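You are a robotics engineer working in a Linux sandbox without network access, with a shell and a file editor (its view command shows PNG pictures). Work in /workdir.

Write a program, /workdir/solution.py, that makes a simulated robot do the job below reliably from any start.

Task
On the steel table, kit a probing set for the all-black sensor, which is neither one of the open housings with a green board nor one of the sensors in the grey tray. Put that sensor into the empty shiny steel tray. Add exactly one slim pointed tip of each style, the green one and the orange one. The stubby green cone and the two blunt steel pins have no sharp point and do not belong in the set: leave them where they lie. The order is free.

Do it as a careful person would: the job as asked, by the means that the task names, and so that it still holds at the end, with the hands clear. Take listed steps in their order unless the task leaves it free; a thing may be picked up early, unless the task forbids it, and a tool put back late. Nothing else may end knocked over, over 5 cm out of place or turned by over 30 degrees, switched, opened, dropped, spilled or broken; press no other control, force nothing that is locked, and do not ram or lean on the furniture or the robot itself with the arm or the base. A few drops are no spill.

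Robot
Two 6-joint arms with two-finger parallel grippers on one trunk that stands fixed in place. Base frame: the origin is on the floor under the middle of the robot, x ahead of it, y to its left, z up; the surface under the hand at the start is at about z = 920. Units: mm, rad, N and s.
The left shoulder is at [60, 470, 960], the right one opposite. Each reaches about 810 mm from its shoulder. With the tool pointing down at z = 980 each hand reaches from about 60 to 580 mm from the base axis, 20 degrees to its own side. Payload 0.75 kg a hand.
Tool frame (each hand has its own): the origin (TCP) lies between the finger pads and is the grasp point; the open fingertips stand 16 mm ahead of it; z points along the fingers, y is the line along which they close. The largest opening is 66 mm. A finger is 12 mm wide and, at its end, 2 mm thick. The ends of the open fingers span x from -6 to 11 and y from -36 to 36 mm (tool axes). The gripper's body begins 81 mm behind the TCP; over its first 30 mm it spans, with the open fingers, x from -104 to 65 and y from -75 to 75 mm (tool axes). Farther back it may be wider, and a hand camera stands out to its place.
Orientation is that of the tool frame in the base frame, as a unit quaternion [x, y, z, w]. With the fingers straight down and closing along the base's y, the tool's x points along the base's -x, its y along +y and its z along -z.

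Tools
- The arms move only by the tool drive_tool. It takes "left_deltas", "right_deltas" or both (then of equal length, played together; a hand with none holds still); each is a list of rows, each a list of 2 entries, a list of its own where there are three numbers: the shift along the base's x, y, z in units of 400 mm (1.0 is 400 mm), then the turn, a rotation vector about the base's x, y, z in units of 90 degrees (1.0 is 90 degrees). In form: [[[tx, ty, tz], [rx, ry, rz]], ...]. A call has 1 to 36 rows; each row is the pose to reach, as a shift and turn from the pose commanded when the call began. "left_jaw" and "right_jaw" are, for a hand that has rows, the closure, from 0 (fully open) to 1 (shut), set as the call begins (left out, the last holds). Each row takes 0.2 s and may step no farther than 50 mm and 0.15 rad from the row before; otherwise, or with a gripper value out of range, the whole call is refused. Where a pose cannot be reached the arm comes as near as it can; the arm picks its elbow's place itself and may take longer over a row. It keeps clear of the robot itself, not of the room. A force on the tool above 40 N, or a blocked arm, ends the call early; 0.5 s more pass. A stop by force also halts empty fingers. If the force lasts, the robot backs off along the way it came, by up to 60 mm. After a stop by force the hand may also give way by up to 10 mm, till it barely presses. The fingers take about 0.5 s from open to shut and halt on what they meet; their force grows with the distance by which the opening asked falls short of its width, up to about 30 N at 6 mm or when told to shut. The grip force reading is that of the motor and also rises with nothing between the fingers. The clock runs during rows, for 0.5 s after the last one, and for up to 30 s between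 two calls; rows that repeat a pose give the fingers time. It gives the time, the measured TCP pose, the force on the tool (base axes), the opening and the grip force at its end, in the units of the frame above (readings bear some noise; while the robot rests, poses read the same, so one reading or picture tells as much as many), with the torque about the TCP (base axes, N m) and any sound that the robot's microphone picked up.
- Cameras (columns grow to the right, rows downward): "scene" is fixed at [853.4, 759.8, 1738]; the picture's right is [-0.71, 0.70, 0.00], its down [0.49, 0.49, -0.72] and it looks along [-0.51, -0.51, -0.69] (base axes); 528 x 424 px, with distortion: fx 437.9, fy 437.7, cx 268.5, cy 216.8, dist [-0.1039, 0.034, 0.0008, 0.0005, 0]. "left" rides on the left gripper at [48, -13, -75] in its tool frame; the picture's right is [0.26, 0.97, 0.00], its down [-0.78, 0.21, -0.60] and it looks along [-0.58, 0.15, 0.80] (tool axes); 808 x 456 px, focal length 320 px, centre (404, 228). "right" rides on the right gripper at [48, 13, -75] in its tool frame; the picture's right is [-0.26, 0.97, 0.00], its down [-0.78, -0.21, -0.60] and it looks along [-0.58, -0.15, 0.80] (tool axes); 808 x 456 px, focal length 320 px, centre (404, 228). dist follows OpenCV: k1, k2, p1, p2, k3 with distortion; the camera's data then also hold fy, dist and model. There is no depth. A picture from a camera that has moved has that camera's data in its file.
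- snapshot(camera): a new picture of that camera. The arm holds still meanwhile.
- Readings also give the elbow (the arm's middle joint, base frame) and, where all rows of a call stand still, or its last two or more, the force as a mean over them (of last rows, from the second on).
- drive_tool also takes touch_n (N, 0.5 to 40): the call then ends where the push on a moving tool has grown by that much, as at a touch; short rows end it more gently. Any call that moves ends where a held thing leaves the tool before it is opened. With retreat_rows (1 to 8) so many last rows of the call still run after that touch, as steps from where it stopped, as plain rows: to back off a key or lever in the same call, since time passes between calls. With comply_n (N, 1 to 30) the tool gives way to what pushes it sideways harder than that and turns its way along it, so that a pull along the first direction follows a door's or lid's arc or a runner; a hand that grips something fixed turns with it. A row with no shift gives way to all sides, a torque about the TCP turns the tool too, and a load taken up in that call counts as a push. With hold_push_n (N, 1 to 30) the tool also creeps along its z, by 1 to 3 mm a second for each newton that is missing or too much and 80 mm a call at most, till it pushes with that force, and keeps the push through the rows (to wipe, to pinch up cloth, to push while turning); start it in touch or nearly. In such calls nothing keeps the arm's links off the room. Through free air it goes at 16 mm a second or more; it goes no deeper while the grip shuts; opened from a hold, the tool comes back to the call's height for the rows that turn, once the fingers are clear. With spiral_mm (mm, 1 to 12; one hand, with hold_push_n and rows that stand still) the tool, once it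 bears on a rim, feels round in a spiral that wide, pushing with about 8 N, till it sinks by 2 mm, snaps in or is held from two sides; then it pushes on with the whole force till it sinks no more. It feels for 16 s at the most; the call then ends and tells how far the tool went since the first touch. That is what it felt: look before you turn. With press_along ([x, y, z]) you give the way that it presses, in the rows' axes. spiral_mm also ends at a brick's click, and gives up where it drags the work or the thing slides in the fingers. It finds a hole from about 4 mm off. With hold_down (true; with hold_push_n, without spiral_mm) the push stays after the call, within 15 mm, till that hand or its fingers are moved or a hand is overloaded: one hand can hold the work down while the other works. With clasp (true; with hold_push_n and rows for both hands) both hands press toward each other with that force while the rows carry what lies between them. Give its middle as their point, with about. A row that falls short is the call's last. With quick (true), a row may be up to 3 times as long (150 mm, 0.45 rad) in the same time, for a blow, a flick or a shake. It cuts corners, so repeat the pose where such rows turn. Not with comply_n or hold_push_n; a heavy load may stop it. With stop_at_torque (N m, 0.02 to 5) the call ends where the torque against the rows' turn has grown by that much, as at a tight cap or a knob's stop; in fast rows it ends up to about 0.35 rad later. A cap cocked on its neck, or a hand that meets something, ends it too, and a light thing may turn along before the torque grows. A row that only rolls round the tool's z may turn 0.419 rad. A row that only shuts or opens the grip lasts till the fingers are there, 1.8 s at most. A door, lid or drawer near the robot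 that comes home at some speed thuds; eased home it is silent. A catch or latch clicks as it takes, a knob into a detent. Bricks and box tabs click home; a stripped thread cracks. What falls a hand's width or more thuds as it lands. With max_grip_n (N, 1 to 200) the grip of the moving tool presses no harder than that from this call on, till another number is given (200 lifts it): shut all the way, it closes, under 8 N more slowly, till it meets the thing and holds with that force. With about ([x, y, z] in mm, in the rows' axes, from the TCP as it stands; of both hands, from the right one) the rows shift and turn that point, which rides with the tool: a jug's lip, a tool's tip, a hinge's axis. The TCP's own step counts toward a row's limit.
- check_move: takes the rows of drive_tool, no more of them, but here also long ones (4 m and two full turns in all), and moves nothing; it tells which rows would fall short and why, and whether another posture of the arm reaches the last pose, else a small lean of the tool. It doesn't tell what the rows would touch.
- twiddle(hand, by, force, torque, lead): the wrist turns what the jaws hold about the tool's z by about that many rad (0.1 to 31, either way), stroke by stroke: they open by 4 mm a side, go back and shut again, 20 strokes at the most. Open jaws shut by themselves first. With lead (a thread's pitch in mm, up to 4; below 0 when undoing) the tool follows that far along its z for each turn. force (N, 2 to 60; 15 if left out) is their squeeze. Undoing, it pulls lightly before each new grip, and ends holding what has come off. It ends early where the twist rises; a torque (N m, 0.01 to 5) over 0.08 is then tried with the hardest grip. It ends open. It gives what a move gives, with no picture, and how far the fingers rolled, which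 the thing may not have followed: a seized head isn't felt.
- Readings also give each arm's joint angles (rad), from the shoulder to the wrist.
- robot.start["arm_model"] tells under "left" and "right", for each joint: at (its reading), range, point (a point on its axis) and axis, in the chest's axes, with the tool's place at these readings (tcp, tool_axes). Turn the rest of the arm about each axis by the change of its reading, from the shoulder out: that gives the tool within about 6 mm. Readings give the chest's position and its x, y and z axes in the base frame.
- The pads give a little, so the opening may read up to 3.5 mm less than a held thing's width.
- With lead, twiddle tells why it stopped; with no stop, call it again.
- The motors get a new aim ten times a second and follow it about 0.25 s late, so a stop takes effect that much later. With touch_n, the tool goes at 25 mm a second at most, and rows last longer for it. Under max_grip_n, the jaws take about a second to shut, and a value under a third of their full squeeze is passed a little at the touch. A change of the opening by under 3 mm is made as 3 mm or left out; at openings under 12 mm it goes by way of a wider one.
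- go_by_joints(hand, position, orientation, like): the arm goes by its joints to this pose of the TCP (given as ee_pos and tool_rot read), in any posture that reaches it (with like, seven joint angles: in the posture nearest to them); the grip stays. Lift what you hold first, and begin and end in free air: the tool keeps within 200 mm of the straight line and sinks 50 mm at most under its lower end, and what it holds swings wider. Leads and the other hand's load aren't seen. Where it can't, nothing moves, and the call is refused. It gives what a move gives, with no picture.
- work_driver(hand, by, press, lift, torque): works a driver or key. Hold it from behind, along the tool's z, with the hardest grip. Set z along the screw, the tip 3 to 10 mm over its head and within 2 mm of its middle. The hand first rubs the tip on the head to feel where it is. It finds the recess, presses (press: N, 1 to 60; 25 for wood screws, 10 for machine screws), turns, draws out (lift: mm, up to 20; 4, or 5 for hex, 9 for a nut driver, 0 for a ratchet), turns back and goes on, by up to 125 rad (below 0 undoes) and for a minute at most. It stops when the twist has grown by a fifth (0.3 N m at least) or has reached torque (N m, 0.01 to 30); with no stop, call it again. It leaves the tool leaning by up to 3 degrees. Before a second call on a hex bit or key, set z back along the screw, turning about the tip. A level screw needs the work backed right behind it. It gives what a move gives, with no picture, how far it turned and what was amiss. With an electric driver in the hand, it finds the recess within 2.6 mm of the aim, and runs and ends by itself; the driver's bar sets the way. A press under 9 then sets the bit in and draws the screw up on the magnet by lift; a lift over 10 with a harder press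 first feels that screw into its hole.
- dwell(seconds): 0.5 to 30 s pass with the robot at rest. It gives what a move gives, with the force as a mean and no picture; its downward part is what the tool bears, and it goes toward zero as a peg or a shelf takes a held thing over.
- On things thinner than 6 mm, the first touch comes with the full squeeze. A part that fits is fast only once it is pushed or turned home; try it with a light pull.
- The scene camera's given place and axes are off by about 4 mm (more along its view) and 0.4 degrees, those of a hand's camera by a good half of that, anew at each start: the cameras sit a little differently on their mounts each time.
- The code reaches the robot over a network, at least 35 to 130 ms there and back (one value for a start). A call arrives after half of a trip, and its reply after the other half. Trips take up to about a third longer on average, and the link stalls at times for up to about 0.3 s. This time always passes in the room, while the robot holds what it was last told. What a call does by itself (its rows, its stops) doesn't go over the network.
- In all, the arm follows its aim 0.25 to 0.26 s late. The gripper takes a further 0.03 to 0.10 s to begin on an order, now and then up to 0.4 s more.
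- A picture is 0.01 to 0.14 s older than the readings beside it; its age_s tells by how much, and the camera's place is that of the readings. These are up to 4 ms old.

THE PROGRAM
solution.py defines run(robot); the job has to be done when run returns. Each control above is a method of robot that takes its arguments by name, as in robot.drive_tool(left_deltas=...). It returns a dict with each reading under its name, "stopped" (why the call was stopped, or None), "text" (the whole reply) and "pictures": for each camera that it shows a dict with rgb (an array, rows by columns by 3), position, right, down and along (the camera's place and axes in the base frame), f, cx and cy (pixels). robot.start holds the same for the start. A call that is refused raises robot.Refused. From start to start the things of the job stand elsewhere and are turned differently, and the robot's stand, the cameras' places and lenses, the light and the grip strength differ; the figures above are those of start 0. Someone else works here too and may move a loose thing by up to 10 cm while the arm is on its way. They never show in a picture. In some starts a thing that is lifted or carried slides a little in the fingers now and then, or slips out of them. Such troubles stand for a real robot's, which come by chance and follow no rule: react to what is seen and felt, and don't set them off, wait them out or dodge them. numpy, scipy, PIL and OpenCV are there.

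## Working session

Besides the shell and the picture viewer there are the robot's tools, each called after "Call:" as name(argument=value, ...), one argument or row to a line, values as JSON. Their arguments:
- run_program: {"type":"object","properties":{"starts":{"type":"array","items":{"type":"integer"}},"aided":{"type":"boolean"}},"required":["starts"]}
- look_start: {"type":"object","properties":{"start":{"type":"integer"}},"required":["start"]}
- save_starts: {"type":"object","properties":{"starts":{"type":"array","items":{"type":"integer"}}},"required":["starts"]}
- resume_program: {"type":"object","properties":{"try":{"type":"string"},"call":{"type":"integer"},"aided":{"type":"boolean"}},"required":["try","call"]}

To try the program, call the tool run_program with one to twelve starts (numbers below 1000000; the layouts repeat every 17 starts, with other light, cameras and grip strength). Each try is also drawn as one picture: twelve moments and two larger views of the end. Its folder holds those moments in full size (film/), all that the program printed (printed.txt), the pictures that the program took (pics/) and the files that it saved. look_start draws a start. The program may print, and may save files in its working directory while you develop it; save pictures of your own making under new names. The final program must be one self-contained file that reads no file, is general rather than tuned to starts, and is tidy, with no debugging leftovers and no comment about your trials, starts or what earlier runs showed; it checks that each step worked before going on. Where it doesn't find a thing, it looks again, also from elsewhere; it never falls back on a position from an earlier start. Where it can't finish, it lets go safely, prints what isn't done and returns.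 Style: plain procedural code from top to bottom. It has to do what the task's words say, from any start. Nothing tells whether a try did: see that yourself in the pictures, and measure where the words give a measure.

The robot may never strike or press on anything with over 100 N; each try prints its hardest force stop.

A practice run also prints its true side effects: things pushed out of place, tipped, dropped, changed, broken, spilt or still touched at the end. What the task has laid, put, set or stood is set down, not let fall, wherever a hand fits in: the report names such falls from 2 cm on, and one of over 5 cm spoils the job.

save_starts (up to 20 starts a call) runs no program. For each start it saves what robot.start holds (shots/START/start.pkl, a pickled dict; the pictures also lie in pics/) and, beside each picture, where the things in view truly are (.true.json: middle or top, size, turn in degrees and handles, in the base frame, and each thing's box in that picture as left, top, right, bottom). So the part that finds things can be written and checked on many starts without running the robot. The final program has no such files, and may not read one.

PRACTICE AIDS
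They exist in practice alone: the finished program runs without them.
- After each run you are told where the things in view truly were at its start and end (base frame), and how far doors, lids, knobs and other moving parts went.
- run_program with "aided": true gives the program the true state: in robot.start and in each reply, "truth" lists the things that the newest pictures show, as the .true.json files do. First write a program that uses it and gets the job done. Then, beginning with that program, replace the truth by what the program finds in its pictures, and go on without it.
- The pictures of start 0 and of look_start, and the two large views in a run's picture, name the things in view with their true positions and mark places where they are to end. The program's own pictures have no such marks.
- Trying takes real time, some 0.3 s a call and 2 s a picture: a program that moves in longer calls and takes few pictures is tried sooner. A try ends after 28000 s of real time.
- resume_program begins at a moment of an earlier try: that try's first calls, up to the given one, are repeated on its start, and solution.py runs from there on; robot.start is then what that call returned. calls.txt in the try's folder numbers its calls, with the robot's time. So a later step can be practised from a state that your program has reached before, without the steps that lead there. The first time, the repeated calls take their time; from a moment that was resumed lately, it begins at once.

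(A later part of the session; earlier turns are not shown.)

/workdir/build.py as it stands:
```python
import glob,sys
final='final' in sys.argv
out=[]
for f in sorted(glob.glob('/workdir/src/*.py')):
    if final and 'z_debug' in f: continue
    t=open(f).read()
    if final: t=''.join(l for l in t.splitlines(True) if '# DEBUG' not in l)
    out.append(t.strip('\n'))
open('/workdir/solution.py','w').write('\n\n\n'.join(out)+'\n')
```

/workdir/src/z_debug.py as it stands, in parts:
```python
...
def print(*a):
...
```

Call:
run_program(
  starts=[2000,2001,2002,2003,2004,2005,2006,2007,2008,2009,2010,2011],
  aided=false,
)

```text
start 2000: the program ran to its end; ended at 140 s after 79 calls; force stops 0; side effects: none; picture: runs/019_start2000/film.png
truly, at the start (base frame, mm): pressure sensor middle [634.0, 251.0, 957.0], turned -77.0 degrees; steel tray middle [430.0, 37.0, 945.0], turned 163.0 degrees; dosing nozzle middle [510.0, -117.0, 927.0], turned 0.0 degrees; dosing nozzle middle [410.0, -117.0, 927.0], turned 0.0 degrees; tumbling cone middle [602.0, 74.0, 932.0], turned -168.0 degrees; eight millimetre gauge pin middle [631.0, -113.0, 925.0], turned 0.0 degrees; nine millimetre gauge pin middle [371.0, 277.0, 926.0], turned 0.0 degrees
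truly, at the end (base frame, mm): pressure sensor middle [453.0, 44.0, 961.0], turned -135.0 degrees; steel tray middle [423.0, 40.0, 945.0], turned 162.0 degrees; dosing nozzle middle [397.0, 48.0, 931.0], turned -12.0 degrees; dosing nozzle middle [352.0, 23.0, 931.0], turned -17.0 degrees; tumbling cone middle [602.0, 74.0, 932.0], turned -168.0 degrees; eight millimetre gauge pin middle [631.0, -113.0, 925.0], turned 0.0 degrees; nine millimetre gauge pin middle [371.0, 277.0, 926.0], turned 0.0 degrees; returned sensor middle [590.0, -560.0, 961.0], turned 1.0 degrees; staked housing middle [590.0, -385.0, 937.0], turned -95.0 degrees; returned sensor middle [710.0, -560.0, 961.0], turned 2.0 degrees; incoming tray middle [710.0, -560.0, 930.0], turned 0.0 degrees
The sensor and both tips lie in the tray.

start 2001: the program ran to its end; ended at 181 s after 97 calls; force stops 0; side effects: none; picture: runs/019_start2001/film.png
truly, at the start (base frame, mm): pressure sensor middle [544.0, 265.0, 957.0], turned -49.0 degrees; steel tray middle [447.0, 28.0, 945.0], turned -28.0 degrees; dosing nozzle middle [560.0, -167.0, 927.0], turned 0.0 degrees; dosing nozzle middle [460.0, -167.0, 927.0], turned 0.0 degrees; tumbling cone middle [674.0, -50.0, 932.0], turned -5.0 degrees; eight millimetre gauge pin middle [681.0, -163.0, 925.0], turned 0.0 degrees; nine millimetre gauge pin middle [421.0, 227.0, 926.0], turned 0.0 degrees
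truly, at the end (base frame, mm): pressure sensor middle [501.0, 19.0, 961.0], turned -52.0 degrees; steel tray middle [449.0, 29.0, 945.0], turned -28.0 degrees; dosing nozzle middle [427.0, 10.0, 931.0], turned -41.0 degrees; dosing nozzle middle [389.0, 29.0, 931.0], turned -30.0 degrees; tumbling cone middle [674.0, -50.0, 932.0], turned -5.0 degrees; eight millimetre gauge pin middle [681.0, -163.0, 925.0], turned 0.0 degrees; nine millimetre gauge pin middle [421.0, 227.0, 926.0], turned 0.0 degrees; staked housing middle [640.0, -435.0, 937.0], turned -95.0 degrees; returned sensor middle [640.0, -610.0, 961.0], turned 1.0 degrees
The sensor and both tips lie in the tray.

start 2002: the program ran to its end; ended at 164 s after 91 calls; force stops 0; side effects: none; picture: runs/019_start2002/film.png
truly, at the start (base frame, mm): pressure sensor middle [606.0, 195.0, 957.0], turned 177.0 degrees; steel tray middle [384.0, 104.0, 945.0], turned -170.0 degrees; dosing nozzle middle [560.0, -67.0, 927.0], turned 0.0 degrees; dosing nozzle middle [460.0, -67.0, 927.0], turned 0.0 degrees; tumbling cone middle [754.0, -71.0, 932.0], turned 148.0 degrees; eight millimetre gauge pin middle [681.0, -63.0, 925.0], turned 0.0 degrees; nine millimetre gauge pin middle [421.0, 327.0, 926.0], turned 0.0 degrees
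truly, at the end (base frame, mm): pressure sensor middle [418.0, 118.0, 961.0], turned 171.0 degrees; steel tray middle [382.0, 105.0, 945.0], turned -170.0 degrees; dosing nozzle middle [347.0, 98.0, 931.0], turned 7.0 degrees; dosing nozzle middle [318.0, 53.0, 931.0], turned 16.0 degrees; tumbling cone middle [754.0, -71.0, 932.0], turned 148.0 degrees; eight millimetre gauge pin middle [681.0, -63.0, 925.0], turned 0.0 degrees; nine millimetre gauge pin middle [421.0, 327.0, 926.0], turned 0.0 degrees; returned sensor middle [640.0, -510.0, 961.0], turned 1.0 degrees; staked housing middle [640.0, -335.0, 937.0], turned -95.0 degrees
The sensor and both tips lie in the tray.

start 2003: the program ran to its end; ended at 164 s after 85 calls; force stops 0; side effects: none; picture: runs/019_start2003/film.png
truly, at the start (base frame, mm): pressure sensor middle [596.0, 168.0, 957.0], turned -66.0 degrees; steel tray middle [390.0, -122.0, 945.0], turned 6.0 degrees; dosing nozzle middle [560.0, -267.0, 927.0], turned 0.0 degrees; dosing nozzle middle [460.0, -267.0, 927.0], turned 0.0 degrees; tumbling cone middle [685.0, -122.0, 932.0], turned -59.0 degrees; eight millimetre gauge pin middle [681.0, -263.0, 925.0], turned 0.0 degrees; nine millimetre gauge pin middle [421.0, 127.0, 926.0], turned 0.0 degrees
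truly, at the end (base frame, mm): pressure sensor middle [357.0, -109.0, 961.0], turned -96.0 degrees; steel tray middle [390.0, -122.0, 945.0], turned 6.0 degrees; dosing nozzle middle [452.0, -93.0, 931.0], turned -31.0 degrees; dosing nozzle middle [456.0, -140.0, 931.0], turned -49.0 degrees; tumbling cone middle [685.0, -122.0, 932.0], turned -59.0 degrees; eight millimetre gauge pin middle [681.0, -263.0, 925.0], turned 0.0 degrees; nine millimetre gauge pin middle [421.0, 127.0, 926.0], turned 0.0 degrees; staked housing middle [640.0, -535.0, 937.0], turned -95.0 degrees; returned sensor middle [640.0, -710.0, 961.0], turned 1.0 degrees
The sensor and both tips lie in the tray.

start 2004: the program ran to its end; ended at 143 s after 82 calls; force stops 0; side effects: none; picture: runs/019_start2004/film.png
truly, at the start (base frame, mm): pressure sensor middle [619.0, 207.0, 957.0], turned 179.0 degrees; steel tray middle [460.0, 50.0, 945.0], turned 0.0 degrees; dosing nozzle middle [510.0, -117.0, 927.0], turned 0.0 degrees; dosing nozzle middle [410.0, -117.0, 927.0], turned 0.0 degrees; tumbling cone middle [664.0, 99.0, 932.0], turned 119.0 degrees; eight millimetre gauge pin middle [631.0, -113.0, 925.0], turned 0.0 degrees; nine millimetre gauge pin middle [371.0, 277.0, 926.0], turned 0.0 degrees
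truly, at the end (base frame, mm): pressure sensor middle [504.0, 64.0, 961.0], turned 149.0 degrees; steel tray middle [457.0, 51.0, 945.0], turned 0.0 degrees; dosing nozzle middle [445.0, 34.0, 931.0], turned -14.0 degrees; dosing nozzle middle [411.0, 24.0, 931.0], turned -17.0 degrees; tumbling cone middle [664.0, 99.0, 932.0], turned 119.0 degrees; eight millimetre gauge pin middle [631.0, -113.0, 925.0], turned 0.0 degrees; nine millimetre gauge pin middle [371.0, 277.0, 926.0], turned 0.0 degrees; returned sensor middle [590.0, -560.0, 961.0], turned 1.0 degrees; staked housing middle [590.0, -385.0, 937.0], turned -95.0 degrees; returned sensor middle [710.0, -560.0, 961.0], turned 2.0 degrees; incoming tray middle [710.0, -560.0, 930.0], turned 0.0 degrees; staked housing middle [730.0, -415.0, 937.0], turned -94.0 degrees
The sensor and both tips lie in the tray.

start 2005: the program ran to its end; ended at 165 s after 91 calls; force stops 0; side effects: none; picture: runs/019_start2005/film.png
truly, at the start (base frame, mm): pressure sensor middle [645.0, 291.0, 957.0], turned -123.0 degrees; steel tray middle [366.0, 11.0, 945.0], turned 99.0 degrees; dosing nozzle middle [510.0, -167.0, 927.0], turned 0.0 degrees; dosing nozzle middle [410.0, -167.0, 927.0], turned 0.0 degrees; tumbling cone middle [531.0, -63.0, 932.0], turned -122.0 degrees; eight millimetre gauge pin middle [631.0, -163.0, 925.0], turned 0.0 degrees; nine millimetre gauge pin middle [371.0, 227.0, 926.0], turned 0.0 degrees
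truly, at the end (base frame, mm): pressure sensor middle [355.0, 38.0, 961.0], turned -167.0 degrees; steel tray middle [366.0, 11.0, 945.0], turned 99.0 degrees; dosing nozzle middle [413.0, -33.0, 931.0], turned 1.0 degrees; dosing nozzle middle [365.0, -33.0, 931.0], turned -57.0 degrees; tumbling cone middle [531.0, -63.0, 932.0], turned -122.0 degrees; eight millimetre gauge pin middle [631.0, -163.0, 925.0], turned 0.0 degrees; nine millimetre gauge pin middle [371.0, 227.0, 926.0], turned 0.0 degrees; staked housing middle [590.0, -435.0, 937.0], turned -95.0 degrees; returned sensor middle [590.0, -610.0, 961.0], turned 1.0 degrees; returned sensor middle [710.0, -610.0, 961.0], turned 2.0 degrees; staked housing middle [730.0, -465.0, 937.0], turned -94.0 degrees; incoming tray middle [710.0, -610.0, 930.0], turned 0.0 degrees
The sensor and both tips lie in the tray.

start 2006: the program ran to its end; ended at 152 s after 81 calls; force stops 0; side effects: none; picture: runs/019_start2006/film.png
truly, at the start (base frame, mm): pressure sensor middle [656.0, 286.0, 957.0], turned -84.0 degrees; steel tray middle [355.0, 0.0, 945.0], turned 165.0 degrees; dosing nozzle middle [510.0, -167.0, 927.0], turned 0.0 degrees; dosing nozzle middle [410.0, -167.0, 927.0], turned 0.0 degrees; tumbling cone middle [684.0, 46.0, 932.0], turned 23.0 degrees; eight millimetre gauge pin middle [631.0, -163.0, 925.0], turned 0.0 degrees; nine millimetre gauge pin middle [371.0, 227.0, 926.0], turned 0.0 degrees
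truly, at the end (base frame, mm): pressure sensor middle [385.0, 14.0, 961.0], turned -133.0 degrees; steel tray middle [352.0, 3.0, 945.0], turned 165.0 degrees; dosing nozzle middle [299.0, 57.0, 931.0], turned 0.0 degrees; dosing nozzle middle [306.0, -12.0, 931.0], turned -27.0 degrees; tumbling cone middle [684.0, 46.0, 932.0], turned 23.0 degrees; eight millimetre gauge pin middle [631.0, -163.0, 925.0], turned 0.0 degrees; nine millimetre gauge pin middle [371.0, 227.0, 926.0], turned 0.0 degrees; staked housing middle [590.0, -435.0, 937.0], turned -95.0 degrees; returned sensor middle [590.0, -610.0, 961.0], turned 1.0 degrees; returned sensor middle [710.0, -610.0, 961.0], turned 2.0 degrees
The sensor and both tips lie in the tray.

start 2007: the program ran to its end; ended at 157 s after 84 calls; force stops 0; side effects: none; picture: runs/019_start2007/film.png
truly, at the start (base frame, mm): pressure sensor middle [623.0, 149.0, 957.0], turned -175.0 degrees; steel tray middle [330.0, -14.0, 945.0], turned -8.0 degrees; dosing nozzle middle [510.0, -217.0, 927.0], turned 0.0 degrees; dosing nozzle middle [410.0, -217.0, 927.0], turned 0.0 degrees; tumbling cone middle [706.0, 11.0, 932.0], turned -169.0 degrees; eight millimetre gauge pin middle [631.0, -213.0, 925.0], turned 0.0 degrees; nine millimetre gauge pin middle [371.0, 177.0, 926.0], turned 0.0 degrees
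truly, at the end (base frame, mm): pressure sensor middle [364.0, -23.0, 961.0], turned 155.0 degrees; steel tray middle [323.0, -10.0, 945.0], turned -9.0 degrees; dosing nozzle middle [265.0, -44.0, 931.0], turned -14.0 degrees; dosing nozzle middle [285.0, 21.0, 931.0], turned -17.0 degrees; tumbling cone middle [706.0, 11.0, 932.0], turned -169.0 degrees; eight millimetre gauge pin middle [631.0, -213.0, 925.0], turned 0.0 degrees; nine millimetre gauge pin middle [371.0, 177.0, 926.0], turned 0.0 degrees; staked housing middle [590.0, -485.0, 937.0], turned -95.0 degrees; returned sensor middle [590.0, -660.0, 961.0], turned 1.0 degrees; staked housing middle [730.0, -515.0, 937.0], turned -94.0 degrees
The sensor and both tips lie in the tray.

start 2008: the program ran to its end; ended at 212 s after 110 calls; force stops 0; side effects: none; picture: runs/019_start2008/film.png
truly, at the start (base frame, mm): pressure sensor middle [663.0, 250.0, 957.0], turned -40.0 degrees; steel tray middle [452.0, -33.0, 945.0], turned -169.0 degrees; dosing nozzle middle [510.0, -217.0, 927.0], turned 0.0 degrees; dosing nozzle middle [410.0, -217.0, 927.0], turned 0.0 degrees; tumbling cone middle [661.0, -81.0, 932.0], turned -144.0 degrees; eight millimetre gauge pin middle [631.0, -213.0, 925.0], turned 0.0 degrees; nine millimetre gauge pin middle [371.0, 177.0, 926.0], turned 0.0 degrees
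truly, at the end (base frame, mm): pressure sensor middle [461.0, -30.0, 961.0], turned -59.0 degrees; steel tray middle [444.0, -33.0, 945.0], turned -169.0 degrees; dosing nozzle middle [379.0, 8.0, 931.0], turned 14.0 degrees; dosing nozzle middle [405.0, -58.0, 931.0], turned 3.0 degrees; tumbling cone middle [661.0, -81.0, 932.0], turned -144.0 degrees; eight millimetre gauge pin middle [631.0, -213.0, 925.0], turned 0.0 degrees; nine millimetre gauge pin middle [371.0, 177.0, 926.0], turned 0.0 degrees; staked housing middle [590.0, -485.0, 937.0], turned -95.0 degrees; returned sensor middle [590.0, -660.0, 961.0], turned 1.0 degrees
The sensor and both tips lie in the tray.

start 2009: the program ran to its end; ended at 147 s after 79 calls; force stops 0; side effects: none; picture: runs/019_start2009/film.png
truly, at the start (base frame, mm): pressure sensor middle [605.0, 283.0, 957.0], turned -83.0 degrees; steel tray middle [345.0, -55.0, 945.0], turned 8.0 degrees; dosing nozzle middle [510.0, -217.0, 927.0], turned 0.0 degrees; dosing nozzle middle [410.0, -217.0, 927.0], turned 0.0 degrees; tumbling cone middle [732.0, -205.0, 932.0], turned -177.0 degrees; eight millimetre gauge pin middle [631.0, -213.0, 925.0], turned 0.0 degrees; nine millimetre gauge pin middle [371.0, 177.0, 926.0], turned 0.0 degrees
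truly, at the end (base frame, mm): pressure sensor middle [297.0, -72.0, 961.0], turned -144.0 degrees; steel tray middle [339.0, -52.0, 945.0], turned 8.0 degrees; dosing nozzle middle [373.0, -10.0, 931.0], turned -1.0 degrees; dosing nozzle middle [404.0, -54.0, 931.0], turned -43.0 degrees; tumbling cone middle [732.0, -205.0, 932.0], turned -177.0 degrees; eight millimetre gauge pin middle [631.0, -213.0, 925.0], turned 0.0 degrees; nine millimetre gauge pin middle [371.0, 177.0, 926.0], turned 0.0 degrees; staked housing middle [590.0, -485.0, 937.0], turned -95.0 degrees; returned sensor middle [590.0, -660.0, 961.0], turned 1.0 degrees
The sensor and both tips lie in the tray.

start 2010: the program ran to its end; ended at 148 s after 84 calls; force stops 0; side effects: none; picture: runs/019_start2010/film.png
truly, at the start (base frame, mm): pressure sensor middle [688.0, 233.0, 957.0], turned 151.0 degrees; steel tray middle [383.0, 69.0, 945.0], turned -12.0 degrees; dosing nozzle middle [560.0, -167.0, 927.0], turned 0.0 degrees; dosing nozzle middle [460.0, -167.0, 927.0], turned 0.0 degrees; tumbling cone middle [684.0, 50.0, 932.0], turned -82.0 degrees; eight millimetre gauge pin middle [681.0, -163.0, 925.0], turned 0.0 degrees; nine millimetre gauge pin middle [421.0, 227.0, 926.0], turned 0.0 degrees
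truly, at the end (base frame, mm): pressure sensor middle [415.0, 68.0, 961.0], turned 120.0 degrees; steel tray middle [380.0, 72.0, 945.0], turned -12.0 degrees; dosing nozzle middle [347.0, 116.0, 931.0], turned -24.0 degrees; dosing nozzle middle [322.0, 54.0, 931.0], turned -15.0 degrees; tumbling cone middle [684.0, 50.0, 932.0], turned -82.0 degrees; eight millimetre gauge pin middle [681.0, -163.0, 925.0], turned 0.0 degrees; nine millimetre gauge pin middle [421.0, 227.0, 926.0], turned 0.0 degrees; staked housing middle [640.0, -435.0, 937.0], turned -95.0 degrees; returned sensor middle [640.0, -610.0, 961.0], turned 1.0 degrees
The sensor and both tips lie in the tray.

start 2011: the program ran to its end; ended at 158 s after 86 calls; force stops 0; side effects: none; picture: runs/019_start2011/film.png
truly, at the start (base frame, mm): pressure sensor middle [673.0, 278.0, 957.0], turned 78.0 degrees; steel tray middle [412.0, 115.0, 945.0], turned -68.0 degrees; dosing nozzle middle [560.0, -67.0, 927.0], turned 0.0 degrees; dosing nozzle middle [460.0, -67.0, 927.0], turned 0.0 degrees; tumbling cone middle [723.0, 110.0, 932.0], turned -19.0 degrees; eight millimetre gauge pin middle [681.0, -63.0, 925.0], turned 0.0 degrees; nine millimetre gauge pin middle [421.0, 327.0, 926.0], turned 0.0 degrees
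truly, at the end (base frame, mm): pressure sensor middle [420.0, 138.0, 961.0], turned 64.0 degrees; steel tray middle [412.0, 111.0, 945.0], turned -68.0 degrees; dosing nozzle middle [417.0, 73.0, 931.0], turned -68.0 degrees; dosing nozzle middle [404.0, 31.0, 931.0], turned 107.0 degrees; tumbling cone middle [723.0, 110.0, 932.0], turned -19.0 degrees; eight millimetre gauge pin middle [681.0, -63.0, 925.0], turned 0.0 degrees; nine millimetre gauge pin middle [421.0, 327.0, 926.0], turned 0.0 degrees; returned sensor middle [640.0, -510.0, 961.0], turned 1.0 degrees; staked housing middle [640.0, -335.0, 937.0], turned -95.0 degrees
The sensor and both tips lie in the tray.
```

```bash
cd /workdir && ls runs/019_start2008 runs/019_start2008/film; head -5 runs/019_start2008/calls.txt | cut -c1-200; for d in runs/019_start*; do echo "$d stops: $(grep -c -i 'stopped\|left the tool' $d/calls.txt) grips: $(grep -c "jaw[^,]*1\.0" $d/calls.txt)"; done; python -c "
import cv2;print(cv2.imread('runs/019_start2008/film.png').shape)"
```

```text
runs/019_start2008:
calls.txt
film
film.png
pics
printed.txt
solution.py

runs/019_start2008/film:
00_0s.png
01_17s.png
02_31s.png
03_50s.png
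04_61s.png
05_79s.png
06_92s.png
07_110s.png
08_125s.png
09_151s.png
10_171s.png
11_212s.png
1 5.7 s drive_tool
2 9.3 s drive_tool
3 9.4 s snapshot
4 11.8 s drive_tool
5 11.8 s snapshot
runs/019_start2000 stops: 0 grips: 0
runs/019_start2001 stops: 0 grips: 0
runs/019_start2002 stops: 0 grips: 0
runs/019_start2003 stops: 0 grips: 0
runs/019_start2004 stops: 0 grips: 0
runs/019_start2005 stops: 0 grips: 0
runs/019_start2006 stops: 0 grips: 0
runs/019_start2007 stops: 0 grips: 0
runs/019_start2008 stops: 0 grips: 0
runs/019_start2009 stops: 0 grips: 0
runs/019_start2010 stops: 0 grips: 0
runs/019_start2011 stops: 0 grips: 0
(1000, 1280, 3)
```

View /workdir/runs/019_start2008/film.png

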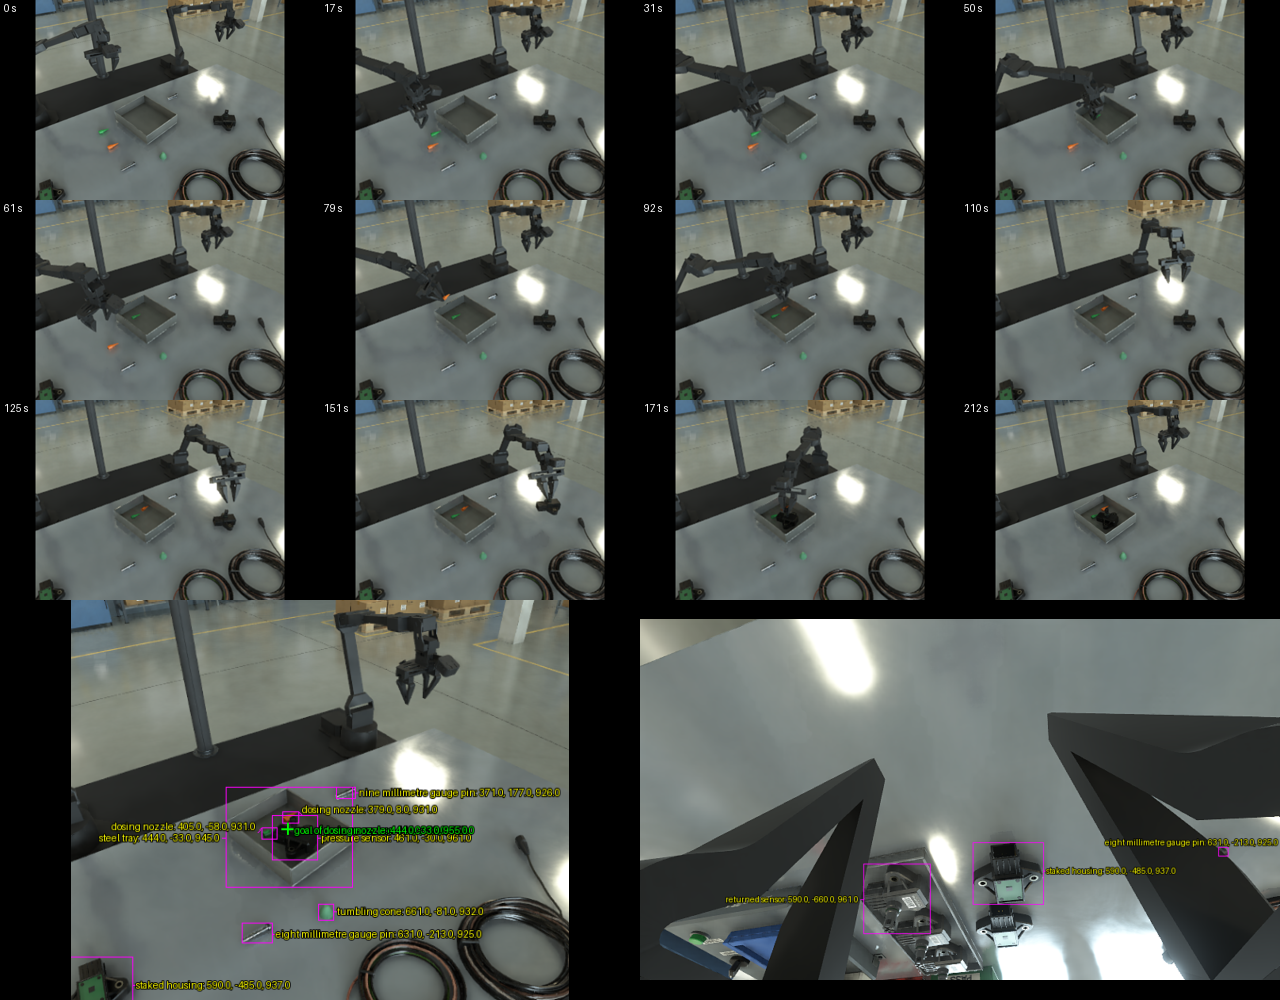

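Call:
run_program(
  starts=[2012,2013,2014,2015,2016,2017,2018,2019,2020,2021,2022,2023],
  aided=false,
)

```text
start 2012: the program ran to its end; ended at 151 s after 83 calls; force stops 0; side effects: none; picture: runs/020_start2012/film.png
truly, at the start (base frame, mm): pressure sensor middle [667.0, 204.0, 957.0], turned -50.0 degrees; steel tray middle [427.0, -64.0, 945.0], turned -169.0 degrees; dosing nozzle middle [510.0, -217.0, 927.0], turned 0.0 degrees; dosing nozzle middle [410.0, -217.0, 927.0], turned 0.0 degrees; tumbling cone middle [660.0, -20.0, 932.0], turned 47.0 degrees; eight millimetre gauge pin middle [631.0, -213.0, 925.0], turned 0.0 degrees; nine millimetre gauge pin middle [371.0, 177.0, 926.0], turned 0.0 degrees
truly, at the end (base frame, mm): pressure sensor middle [450.0, -51.0, 961.0], turned -96.0 degrees; steel tray middle [423.0, -61.0, 945.0], turned -169.0 degrees; dosing nozzle middle [380.0, -96.0, 931.0], turned -76.0 degrees; dosing nozzle middle [373.0, -30.0, 931.0], turned -2.0 degrees; tumbling cone middle [660.0, -20.0, 932.0], turned 47.0 degrees; eight millimetre gauge pin middle [631.0, -213.0, 925.0], turned 0.0 degrees; nine millimetre gauge pin middle [371.0, 177.0, 926.0], turned 0.0 degrees; staked housing middle [590.0, -485.0, 937.0], turned -95.0 degrees; returned sensor middle [590.0, -660.0, 961.0], turned 1.0 degrees
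The sensor and both tips lie in the tray.

start 2013: the program ran to its end; ended at 147 s after 83 calls; force stops 0; side effects: none; picture: runs/020_start2013/film.png
truly, at the start (base frame, mm): pressure sensor middle [472.0, 136.0, 957.0], turned -89.0 degrees; steel tray middle [398.0, -86.0, 945.0], turned 0.0 degrees; dosing nozzle middle [510.0, -217.0, 927.0], turned 0.0 degrees; dosing nozzle middle [410.0, -217.0, 927.0], turned 0.0 degrees; tumbling cone middle [704.0, 5.0, 932.0], turned 102.0 degrees; eight millimetre gauge pin middle [631.0, -213.0, 925.0], turned 0.0 degrees; nine millimetre gauge pin middle [371.0, 177.0, 926.0], turned 0.0 degrees
truly, at the end (base frame, mm): pressure sensor middle [421.0, -69.0, 961.0], turned -102.0 degrees; steel tray middle [390.0, -84.0, 945.0], turned 0.0 degrees; dosing nozzle middle [338.0, -119.0, 931.0], turned 0.0 degrees; dosing nozzle middle [353.0, -48.0, 931.0], turned -15.0 degrees; tumbling cone middle [704.0, 5.0, 932.0], turned 102.0 degrees; eight millimetre gauge pin middle [631.0, -213.0, 925.0], turned 0.0 degrees; nine millimetre gauge pin middle [371.0, 177.0, 926.0], turned 0.0 degrees; staked housing middle [590.0, -485.0, 937.0], turned -95.0 degrees; returned sensor middle [590.0, -660.0, 961.0], turned 1.0 degrees
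The sensor and both tips lie in the tray.

start 2014: the program ran to its end; ended at 148 s after 79 calls; force stops 0; side effects: none; picture: runs/020_start2014/film.png
truly, at the start (base frame, mm): pressure sensor middle [591.0, 317.0, 957.0], turned 63.0 degrees; steel tray middle [401.0, 40.0, 945.0], turned -109.0 degrees; dosing nozzle middle [560.0, -167.0, 927.0], turned 0.0 degrees; dosing nozzle middle [460.0, -167.0, 927.0], turned 0.0 degrees; tumbling cone middle [754.0, 73.0, 932.0], turned 140.0 degrees; eight millimetre gauge pin middle [681.0, -163.0, 925.0], turned 0.0 degrees; nine millimetre gauge pin middle [421.0, 227.0, 926.0], turned 0.0 degrees
truly, at the end (base frame, mm): pressure sensor middle [412.0, 76.0, 961.0], turned 14.0 degrees; steel tray middle [401.0, 41.0, 945.0], turned -109.0 degrees; dosing nozzle middle [418.0, -8.0, 931.0], turned -24.0 degrees; dosing nozzle middle [353.0, 6.0, 931.0], turned -15.0 degrees; tumbling cone middle [754.0, 73.0, 932.0], turned 140.0 degrees; eight millimetre gauge pin middle [681.0, -163.0, 925.0], turned 0.0 degrees; nine millimetre gauge pin middle [421.0, 227.0, 926.0], turned 0.0 degrees; staked housing middle [640.0, -435.0, 937.0], turned -95.0 degrees; returned sensor middle [640.0, -610.0, 961.0], turned 1.0 degrees
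The sensor and both tips lie in the tray.

start 2015: the program ran to its end; ended at 138 s after 78 calls; force stops 0; side effects: none; picture: runs/020_start2015/film.png
truly, at the start (base frame, mm): pressure sensor middle [600.0, 216.0, 957.0], turned -144.0 degrees; steel tray middle [490.0, -64.0, 945.0], turned 86.0 degrees; dosing nozzle middle [510.0, -217.0, 927.0], turned 0.0 degrees; dosing nozzle middle [410.0, -217.0, 927.0], turned 0.0 degrees; tumbling cone middle [632.0, -132.0, 932.0], turned -54.0 degrees; eight millimetre gauge pin middle [631.0, -213.0, 925.0], turned 0.0 degrees; nine millimetre gauge pin middle [371.0, 177.0, 926.0], turned 0.0 degrees
truly, at the end (base frame, mm): pressure sensor middle [482.0, -25.0, 961.0], turned -173.0 degrees; steel tray middle [490.0, -64.0, 945.0], turned 86.0 degrees; dosing nozzle middle [501.0, -104.0, 931.0], turned -59.0 degrees; dosing nozzle middle [453.0, -124.0, 931.0], turned 1.0 degrees; tumbling cone middle [632.0, -132.0, 932.0], turned -54.0 degrees; eight millimetre gauge pin middle [631.0, -213.0, 925.0], turned 0.0 degrees; nine millimetre gauge pin middle [371.0, 177.0, 926.0], turned 0.0 degrees; staked housing middle [590.0, -485.0, 937.0], turned -95.0 degrees; returned sensor middle [590.0, -660.0, 961.0], turned 1.0 degrees; staked housing middle [730.0, -515.0, 937.0], turned -94.0 degrees; returned sensor middle [710.0, -660.0, 961.0], turned 2.0 degrees
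The sensor and both tips lie in the tray.

start 2016: the program ran to its end; ended at 138 s after 77 calls; force stops 0; side effects: none; picture: runs/020_start2016/film.png
truly, at the start (base frame, mm): pressure sensor middle [647.0, 174.0, 957.0], turned 70.0 degrees; steel tray middle [375.0, -17.0, 945.0], turned -68.0 degrees; dosing nozzle middle [510.0, -217.0, 927.0], turned 0.0 degrees; dosing nozzle middle [410.0, -217.0, 927.0], turned 0.0 degrees; tumbling cone middle [625.0, -24.0, 932.0], turned -160.0 degrees; eight millimetre gauge pin middle [631.0, -213.0, 925.0], turned 0.0 degrees; nine millimetre gauge pin middle [371.0, 177.0, 926.0], turned 0.0 degrees
truly, at the end (base frame, mm): pressure sensor middle [351.0, 11.0, 961.0], turned 27.0 degrees; steel tray middle [370.0, -15.0, 945.0], turned -68.0 degrees; dosing nozzle middle [362.0, -86.0, 931.0], turned 16.0 degrees; dosing nozzle middle [400.0, -50.0, 931.0], turned -46.0 degrees; tumbling cone middle [625.0, -24.0, 932.0], turned -160.0 degrees; eight millimetre gauge pin middle [631.0, -213.0, 925.0], turned 0.0 degrees; nine millimetre gauge pin middle [371.0, 177.0, 926.0], turned 0.0 degrees; staked housing middle [590.0, -485.0, 937.0], turned -95.0 degrees; returned sensor middle [590.0, -660.0, 961.0], turned 1.0 degrees; staked housing middle [730.0, -515.0, 937.0], turned -94.0 degrees
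The sensor and both tips lie in the tray.

start 2017: the program ran to its end; ended at 141 s after 79 calls; force stops 0; side effects: none; picture: runs/020_start2017/film.png
truly, at the start (base frame, mm): pressure sensor middle [634.0, 251.0, 957.0], turned -77.0 degrees; steel tray middle [430.0, 37.0, 945.0], turned 163.0 degrees; dosing nozzle middle [510.0, -117.0, 927.0], turned 0.0 degrees; dosing nozzle middle [410.0, -117.0, 927.0], turned 0.0 degrees; tumbling cone middle [602.0, 74.0, 932.0], turned -168.0 degrees; eight millimetre gauge pin middle [631.0, -113.0, 925.0], turned 0.0 degrees; nine millimetre gauge pin middle [371.0, 277.0, 926.0], turned 0.0 degrees
truly, at the end (base frame, mm): pressure sensor middle [467.0, 43.0, 961.0], turned -135.0 degrees; steel tray middle [428.0, 38.0, 945.0], turned 163.0 degrees; dosing nozzle middle [410.0, 34.0, 931.0], turned -15.0 degrees; dosing nozzle middle [357.0, 22.0, 931.0], turned -14.0 degrees; tumbling cone middle [602.0, 74.0, 932.0], turned -168.0 degrees; eight millimetre gauge pin middle [631.0, -113.0, 925.0], turned 0.0 degrees; nine millimetre gauge pin middle [371.0, 277.0, 926.0], turned 0.0 degrees; returned sensor middle [590.0, -560.0, 961.0], turned 1.0 degrees; staked housing middle [590.0, -385.0, 937.0], turned -95.0 degrees; returned sensor middle [710.0, -560.0, 961.0], turned 2.0 degrees; incoming tray middle [710.0, -560.0, 930.0], turned 0.0 degrees; staked housing middle [730.0, -415.0, 937.0], turned -94.0 degrees
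The sensor and both tips lie in the tray.

start 2018: the program ran to its end; ended at 258 s after 137 calls; force stops 0; side effects: none; picture: runs/020_start2018/film.png
truly, at the start (base frame, mm): pressure sensor middle [544.0, 265.0, 957.0], turned -49.0 degrees; steel tray middle [447.0, 28.0, 945.0], turned -28.0 degrees; dosing nozzle middle [560.0, -167.0, 927.0], turned 0.0 degrees; dosing nozzle middle [460.0, -167.0, 927.0], turned 0.0 degrees; tumbling cone middle [674.0, -50.0, 932.0], turned -5.0 degrees; eight millimetre gauge pin middle [681.0, -163.0, 925.0], turned 0.0 degrees; nine millimetre gauge pin middle [421.0, 227.0, 926.0], turned 0.0 degrees
truly, at the end (base frame, mm): pressure sensor middle [539.0, 10.0, 976.0], turned -66.0 degrees; steel tray middle [489.0, 11.0, 945.0], turned -30.0 degrees; dosing nozzle middle [475.0, 3.0, 931.0], turned -31.0 degrees; dosing nozzle middle [430.0, 14.0, 931.0], turned -31.0 degrees; tumbling cone middle [674.0, -50.0, 932.0], turned -5.0 degrees; eight millimetre gauge pin middle [681.0, -163.0, 925.0], turned 0.0 degrees; nine millimetre gauge pin middle [421.0, 227.0, 926.0], turned 0.0 degrees; staked housing middle [640.0, -435.0, 937.0], turned -95.0 degrees; returned sensor middle [640.0, -610.0, 961.0], turned 1.0 degrees
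The sensor and both tips lie in the tray.

start 2019: the program ran to its end; ended at 147 s after 83 calls; force stops 0; side effects: none; picture: runs/020_start2019/film.png
truly, at the start (base frame, mm): pressure sensor middle [606.0, 195.0, 957.0], turned 177.0 degrees; steel tray middle [384.0, 104.0, 945.0], turned -170.0 degrees; dosing nozzle middle [560.0, -67.0, 927.0], turned 0.0 degrees; dosing nozzle middle [460.0, -67.0, 927.0], turned 0.0 degrees; tumbling cone middle [754.0, -71.0, 932.0], turned 148.0 degrees; eight millimetre gauge pin middle [681.0, -63.0, 925.0], turned 0.0 degrees; nine millimetre gauge pin middle [421.0, 327.0, 926.0], turned 0.0 degrees
truly, at the end (base frame, mm): pressure sensor middle [419.0, 121.0, 961.0], turned 162.0 degrees; steel tray middle [381.0, 106.0, 945.0], turned -170.0 degrees; dosing nozzle middle [323.0, 144.0, 931.0], turned 6.0 degrees; dosing nozzle middle [344.0, 74.0, 931.0], turned -2.0 degrees; tumbling cone middle [754.0, -71.0, 932.0], turned 148.0 degrees; eight millimetre gauge pin middle [681.0, -63.0, 925.0], turned 0.0 degrees; nine millimetre gauge pin middle [421.0, 327.0, 926.0], turned 0.0 degrees; returned sensor middle [640.0, -510.0, 961.0], turned 1.0 degrees; staked housing middle [640.0, -335.0, 937.0], turned -95.0 degrees
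The sensor and both tips lie in the tray.

start 2020: the program ran to its end; ended at 145 s after 79 calls; force stops 0; side effects: none; picture: runs/020_start2020/film.png
truly, at the start (base frame, mm): pressure sensor middle [596.0, 168.0, 957.0], turned -66.0 degrees; steel tray middle [390.0, -122.0, 945.0], turned 6.0 degrees; dosing nozzle middle [560.0, -267.0, 927.0], turned 0.0 degrees; dosing nozzle middle [460.0, -267.0, 927.0], turned 0.0 degrees; tumbling cone middle [685.0, -122.0, 932.0], turned -59.0 degrees; eight millimetre gauge pin middle [681.0, -263.0, 925.0], turned 0.0 degrees; nine millimetre gauge pin middle [421.0, 127.0, 926.0], turned 0.0 degrees
truly, at the end (base frame, mm): pressure sensor middle [355.0, -106.0, 961.0], turned -110.0 degrees; steel tray middle [384.0, -118.0, 945.0], turned 6.0 degrees; dosing nozzle middle [451.0, -142.0, 931.0], turned -29.0 degrees; dosing nozzle middle [447.0, -100.0, 931.0], turned -44.0 degrees; tumbling cone middle [685.0, -122.0, 932.0], turned -59.0 degrees; eight millimetre gauge pin middle [681.0, -263.0, 925.0], turned 0.0 degrees; nine millimetre gauge pin middle [421.0, 127.0, 926.0], turned 0.0 degrees; staked housing middle [640.0, -535.0, 937.0], turned -95.0 degrees; returned sensor middle [640.0, -710.0, 961.0], turned 1.0 degrees
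The sensor and both tips lie in the tray.

start 2021: the program ran to its end; ended at 143 s after 82 calls; force stops 0; side effects: none; picture: runs/020_start2021/film.png
truly, at the start (base frame, mm): pressure sensor middle [619.0, 207.0, 957.0], turned 179.0 degrees; steel tray middle [460.0, 50.0, 945.0], turned 0.0 degrees; dosing nozzle middle [510.0, -117.0, 927.0], turned 0.0 degrees; dosing nozzle middle [410.0, -117.0, 927.0], turned 0.0 degrees; tumbling cone middle [664.0, 99.0, 932.0], turned 119.0 degrees; eight millimetre gauge pin middle [631.0, -113.0, 925.0], turned 0.0 degrees; nine millimetre gauge pin middle [371.0, 277.0, 926.0], turned 0.0 degrees
truly, at the end (base frame, mm): pressure sensor middle [503.0, 49.0, 961.0], turned 148.0 degrees; steel tray middle [452.0, 52.0, 945.0], turned -1.0 degrees; dosing nozzle middle [428.0, 21.0, 931.0], turned -17.0 degrees; dosing nozzle middle [405.0, 33.0, 931.0], turned -20.0 degrees; tumbling cone middle [664.0, 99.0, 932.0], turned 119.0 degrees; eight millimetre gauge pin middle [631.0, -113.0, 925.0], turned 0.0 degrees; returned sensor middle [590.0, -560.0, 961.0], turned 1.0 degrees; staked housing middle [590.0, -385.0, 937.0], turned -95.0 degrees; returned sensor middle [710.0, -560.0, 961.0], turned 2.0 degrees; incoming tray middle [710.0, -560.0, 930.0], turned 0.0 degrees; staked housing middle [730.0, -415.0, 937.0], turned -94.0 degrees
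The sensor and both tips lie in the tray.

start 2022: the program ran to its end; ended at 152 s after 80 calls; force stops 0; side effects: none; picture: runs/020_start2022/film.png
truly, at the start (base frame, mm): pressure sensor middle [645.0, 291.0, 957.0], turned -123.0 degrees; steel tray middle [366.0, 11.0, 945.0], turned 99.0 degrees; dosing nozzle middle [510.0, -167.0, 927.0], turned 0.0 degrees; dosing nozzle middle [410.0, -167.0, 927.0], turned 0.0 degrees; tumbling cone middle [531.0, -63.0, 932.0], turned -122.0 degrees; eight millimetre gauge pin middle [631.0, -163.0, 925.0], turned 0.0 degrees; nine millimetre gauge pin middle [371.0, 227.0, 926.0], turned 0.0 degrees
truly, at the end (base frame, mm): pressure sensor middle [338.0, 47.0, 961.0], turned -127.0 degrees; steel tray middle [362.0, 11.0, 945.0], turned 99.0 degrees; dosing nozzle middle [399.0, -35.0, 931.0], turned 0.0 degrees; dosing nozzle middle [358.0, -31.0, 931.0], turned -60.0 degrees; tumbling cone middle [531.0, -63.0, 932.0], turned -122.0 degrees; eight millimetre gauge pin middle [631.0, -163.0, 925.0], turned 0.0 degrees; nine millimetre gauge pin middle [371.0, 227.0, 926.0], turned 0.0 degrees; staked housing middle [590.0, -435.0, 937.0], turned -95.0 degrees; returned sensor middle [590.0, -610.0, 961.0], turned 1.0 degrees; returned sensor middle [710.0, -610.0, 961.0], turned 2.0 degrees; staked housing middle [730.0, -465.0, 937.0], turned -94.0 degrees; incoming tray middle [710.0, -610.0, 930.0], turned 0.0 degrees
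The sensor and both tips lie in the tray.

start 2023: the program ran to its end; ended at 161 s after 87 calls; force stops 0; side effects: none; picture: runs/020_start2023/film.png
truly, at the start (base frame, mm): pressure sensor middle [656.0, 286.0, 957.0], turned -84.0 degrees; steel tray middle [355.0, 0.0, 945.0], turned 165.0 degrees; dosing nozzle middle [510.0, -167.0, 927.0], turned 0.0 degrees; dosing nozzle middle [410.0, -167.0, 927.0], turned 0.0 degrees; tumbling cone middle [684.0, 46.0, 932.0], turned 23.0 degrees; eight millimetre gauge pin middle [631.0, -163.0, 925.0], turned 0.0 degrees; nine millimetre gauge pin middle [371.0, 227.0, 926.0], turned 0.0 degrees
truly, at the end (base frame, mm): pressure sensor middle [377.0, 13.0, 961.0], turned -136.0 degrees; steel tray middle [348.0, 3.0, 945.0], turned 165.0 degrees; dosing nozzle middle [308.0, 58.0, 931.0], turned -8.0 degrees; dosing nozzle middle [306.0, -11.0, 931.0], turned -30.0 degrees; tumbling cone middle [684.0, 46.0, 932.0], turned 23.0 degrees; eight millimetre gauge pin middle [631.0, -163.0, 925.0], turned 0.0 degrees; nine millimetre gauge pin middle [371.0, 227.0, 926.0], turned 0.0 degrees; staked housing middle [590.0, -435.0, 937.0], turned -95.0 degrees; returned sensor middle [590.0, -610.0, 961.0], turned 1.0 degrees; returned sensor middle [710.0, -610.0, 961.0], turned 2.0 degrees; staked housing middle [730.0, -465.0, 937.0], turned -94.0 degrees; incoming tray middle [710.0, -610.0, 930.0], turned 0.0 degrees
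The sensor and both tips lie in the tray.
```

```bash
cd /workdir && ls runs/019_start2008/pics | tr '\n' ' '; cat runs/019_start2008/pics/$(ls runs/019_start2008/pics | grep json | sed -n 8p)
```

```text
000_left.json 000_left.png 000_right.json 000_right.png 000_scene.json 000_scene.png 004_right.json 004_right.png 007_right.json 007_right.png 012_right.json 012_right.png 017_right.json 017_right.png 022_right.json 022_right.png 024_right.json 024_right.png 031_right.json 031_right.png 033_right.json 033_right.png 041_right.json 041_right.png 044_right.json 044_right.png 049_right.json 049_right.png 051_right.json 051_right.png 058_right.json 058_right.png 061_right.json 061_right.png 069_right.json 069_right.png 074_left.json 074_left.png 077_left.json 077_left.png 080_left.json 080_left.png 083_left.json 083_left.png 092_left.json 092_left.png 095_left.json 095_left.png 097_left.json 097_left.png 101_left.json 101_left.png 103_left.json 103_left.png 105_left.json 105_left.png 110_left.json 110_left.png 112_left.json 112_left.png 115_left.json 115_left.png 117_left.json 117_left.png 119_left.json 119_left.png 126_left.json 126_left.png 130_right.json 130_right.png 132_right.json 132_right.png 134_right.json 134_right.png {"position": [434.8, -236.3, 1060.5], "right": [-0.9703, 0.2405, 0.0258], "down": [0.2053, 0.7623, 0.6139], "along": [0.1279, 0.6009, -0.789], "f": 320.1, "cx": 404.0, "cy": 228.0, "age_s": 0.042}
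```

```bash
cd /workdir && cp solution.py old/final_v18.py && ls runs/020_start2018/pics | grep png | tr '\n' ' '; awk '{printf "%s:%s:%s ", $1,$2,substr($4,1,2)}' runs/020_start2018/calls.txt
```

```text
000_left.png 000_right.png 000_scene.png 004_right.png 007_right.png 012_right.png 014_right.png 021_right.png 023_right.png 031_right.png 033_right.png 039_right.png 041_right.png 048_right.png 050_right.png 058_right.png 063_left.png 066_left.png 070_left.png 072_left.png 077_left.png 080_left.png 082_left.png 085_left.png 090_left.png 092_left.png 095_left.png 101_left.png 105_left.png 117_left.png 119_left.png 121_left.png 125_left.png 127_left.png 132_left.png 134_left.png 136_left.png 139_left.png 143_left.png 146_left.png 150_left.png 153_left.png 159_left.png 162_left.png 164_left.png 166_left.png 1:6.2:dr 2:9.8:dr 3:9.8:sn 4:12.4:dr 5:12.4:sn 6:16.0:dr 7:17.4:dr 8:19.0:dr 9:19.1:sn 10:21.0:dr 11:21.1:sn 12:22.6:dr 13:24.2:dr 14:26.4:dr 15:30.0:dr 16:30.1:sn 17:33.2:dr 18:33.3:sn 19:36.0:dr 20:37.6:dr 21:39.6:dr 22:41.1:dr 23:42.9:dr 24:43.0:sn 25:46.1:dr 26:46.2:sn 27:50.4:dr 28:52.0:dr 29:53.6:dr 30:53.7:sn 31:55.6:dr 32:55.7:sn 33:57.2:dr 34:58.8:dr 35:61.0:dr 36:65.0:dr 37:65.1:sn 38:68.9:dr 39:68.9:sn 40:71.7:dr 41:73.3:dr 42:75.3:dr 43:76.9:dr 44:78.7:dr 45:78.7:sn 46:80.5:dr 47:84.7:dr 48:88.5:dr 49:88.6:sn 50:91.5:dr 51:91.6:sn 52:95.5:dr 53:97.0:dr 54:97.1:sn 55:100.1:dr 56:100.2:sn 57:101.9:dr 58:104.3:dr 59:107.3:dr 60:107.3:sn 61:111.8:dr 62:111.8:sn 63:115.7:dr 64:115.8:sn 65:120.4:dr 66:120.5:sn 67:123.3:dr 68:125.3:dr 69:128.3:dr 70:128.4:sn 71:132.4:dr 72:132.4:sn 73:136.9:dr 74:137.0:sn 75:139.8:dr 76:142.0:dr 77:146.8:dr 78:148.0:dr 79:148.1:sn 80:153.8:dr 81:154.9:dr 82:155.0:sn 83:157.8:dr 84:159.8:dr 85:162.9:dr 86:164.4:dr 87:166.4:dr 88:168.0:dr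 89:169.8:dr 90:171.8:dr 91:174.8:dr 92:174.9:sn 93:178.2:dr 94:178.3:sn 95:181.2:dr 96:181.3:sn 97:185.0:dr 98:186.6:dr 99:186.7:sn 100:189.6:dr 101:189.7:sn 102:191.4:dr 103:193.6:dr 104:196.6:dr 105:196.7:sn 106:201.2:dr 107:201.3:sn 108:205.1:dr 109:205.2:sn 110:209.8:dr 111:209.9:sn 112:212.7:dr 113:214.7:dr 114:217.7:dr 115:217.8:sn 116:222.1:dr 117:222.1:sn 118:224.9:dr 119:227.2:dr 120:230.6:dr 121:230.7:sn 122:235.1:dr 123:235.2:sn 124:238.1:dr 125:240.1:dr 126:241.9:dr 127:243.4:dr 128:246.1:dr 129:246.1:sn 130:248.2:dr 131:248.2:sn 132:250.6:dr 133:250.6:sn 134:252.4:dr 135:252.5:sn 136:254.2:dr 137:258.4:dr 
```

View /workdir/runs/020_start2018/film.png

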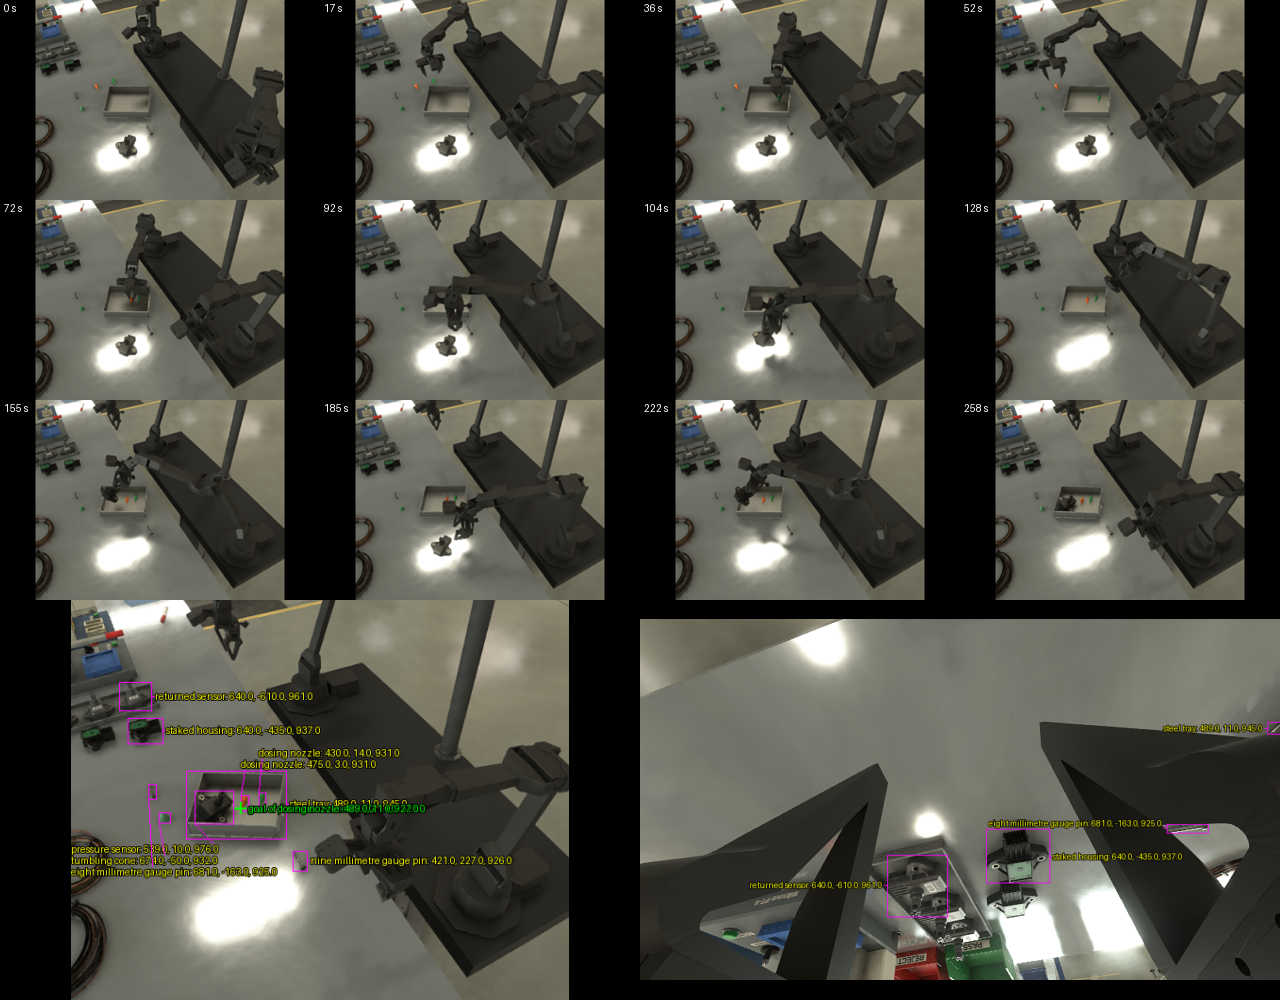

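```bash
cd /workdir && python - <<'E'
import cv2,numpy as np
ims=[]
for n in (72,77,80,82,85,121,125,127,159):
    im=cv2.imread(f'runs/020_start2018/pics/{n:03d}_left.png');im=cv2.convertScaleAbs(im,alpha=1.5)
    cv2.putText(im,str(n),(8,22),0,.8,(0,255,255),2);ims.append(im)
g=np.vstack([np.hstack(ims[i:i+3]) for i in range(0,9,3)]);cv2.imwrite('z.png',cv2.resize(g,None,fx=.75,fy=.75,interpolation=cv2.INTER_AREA))
E
python build.py
```

```text
(no output)
```

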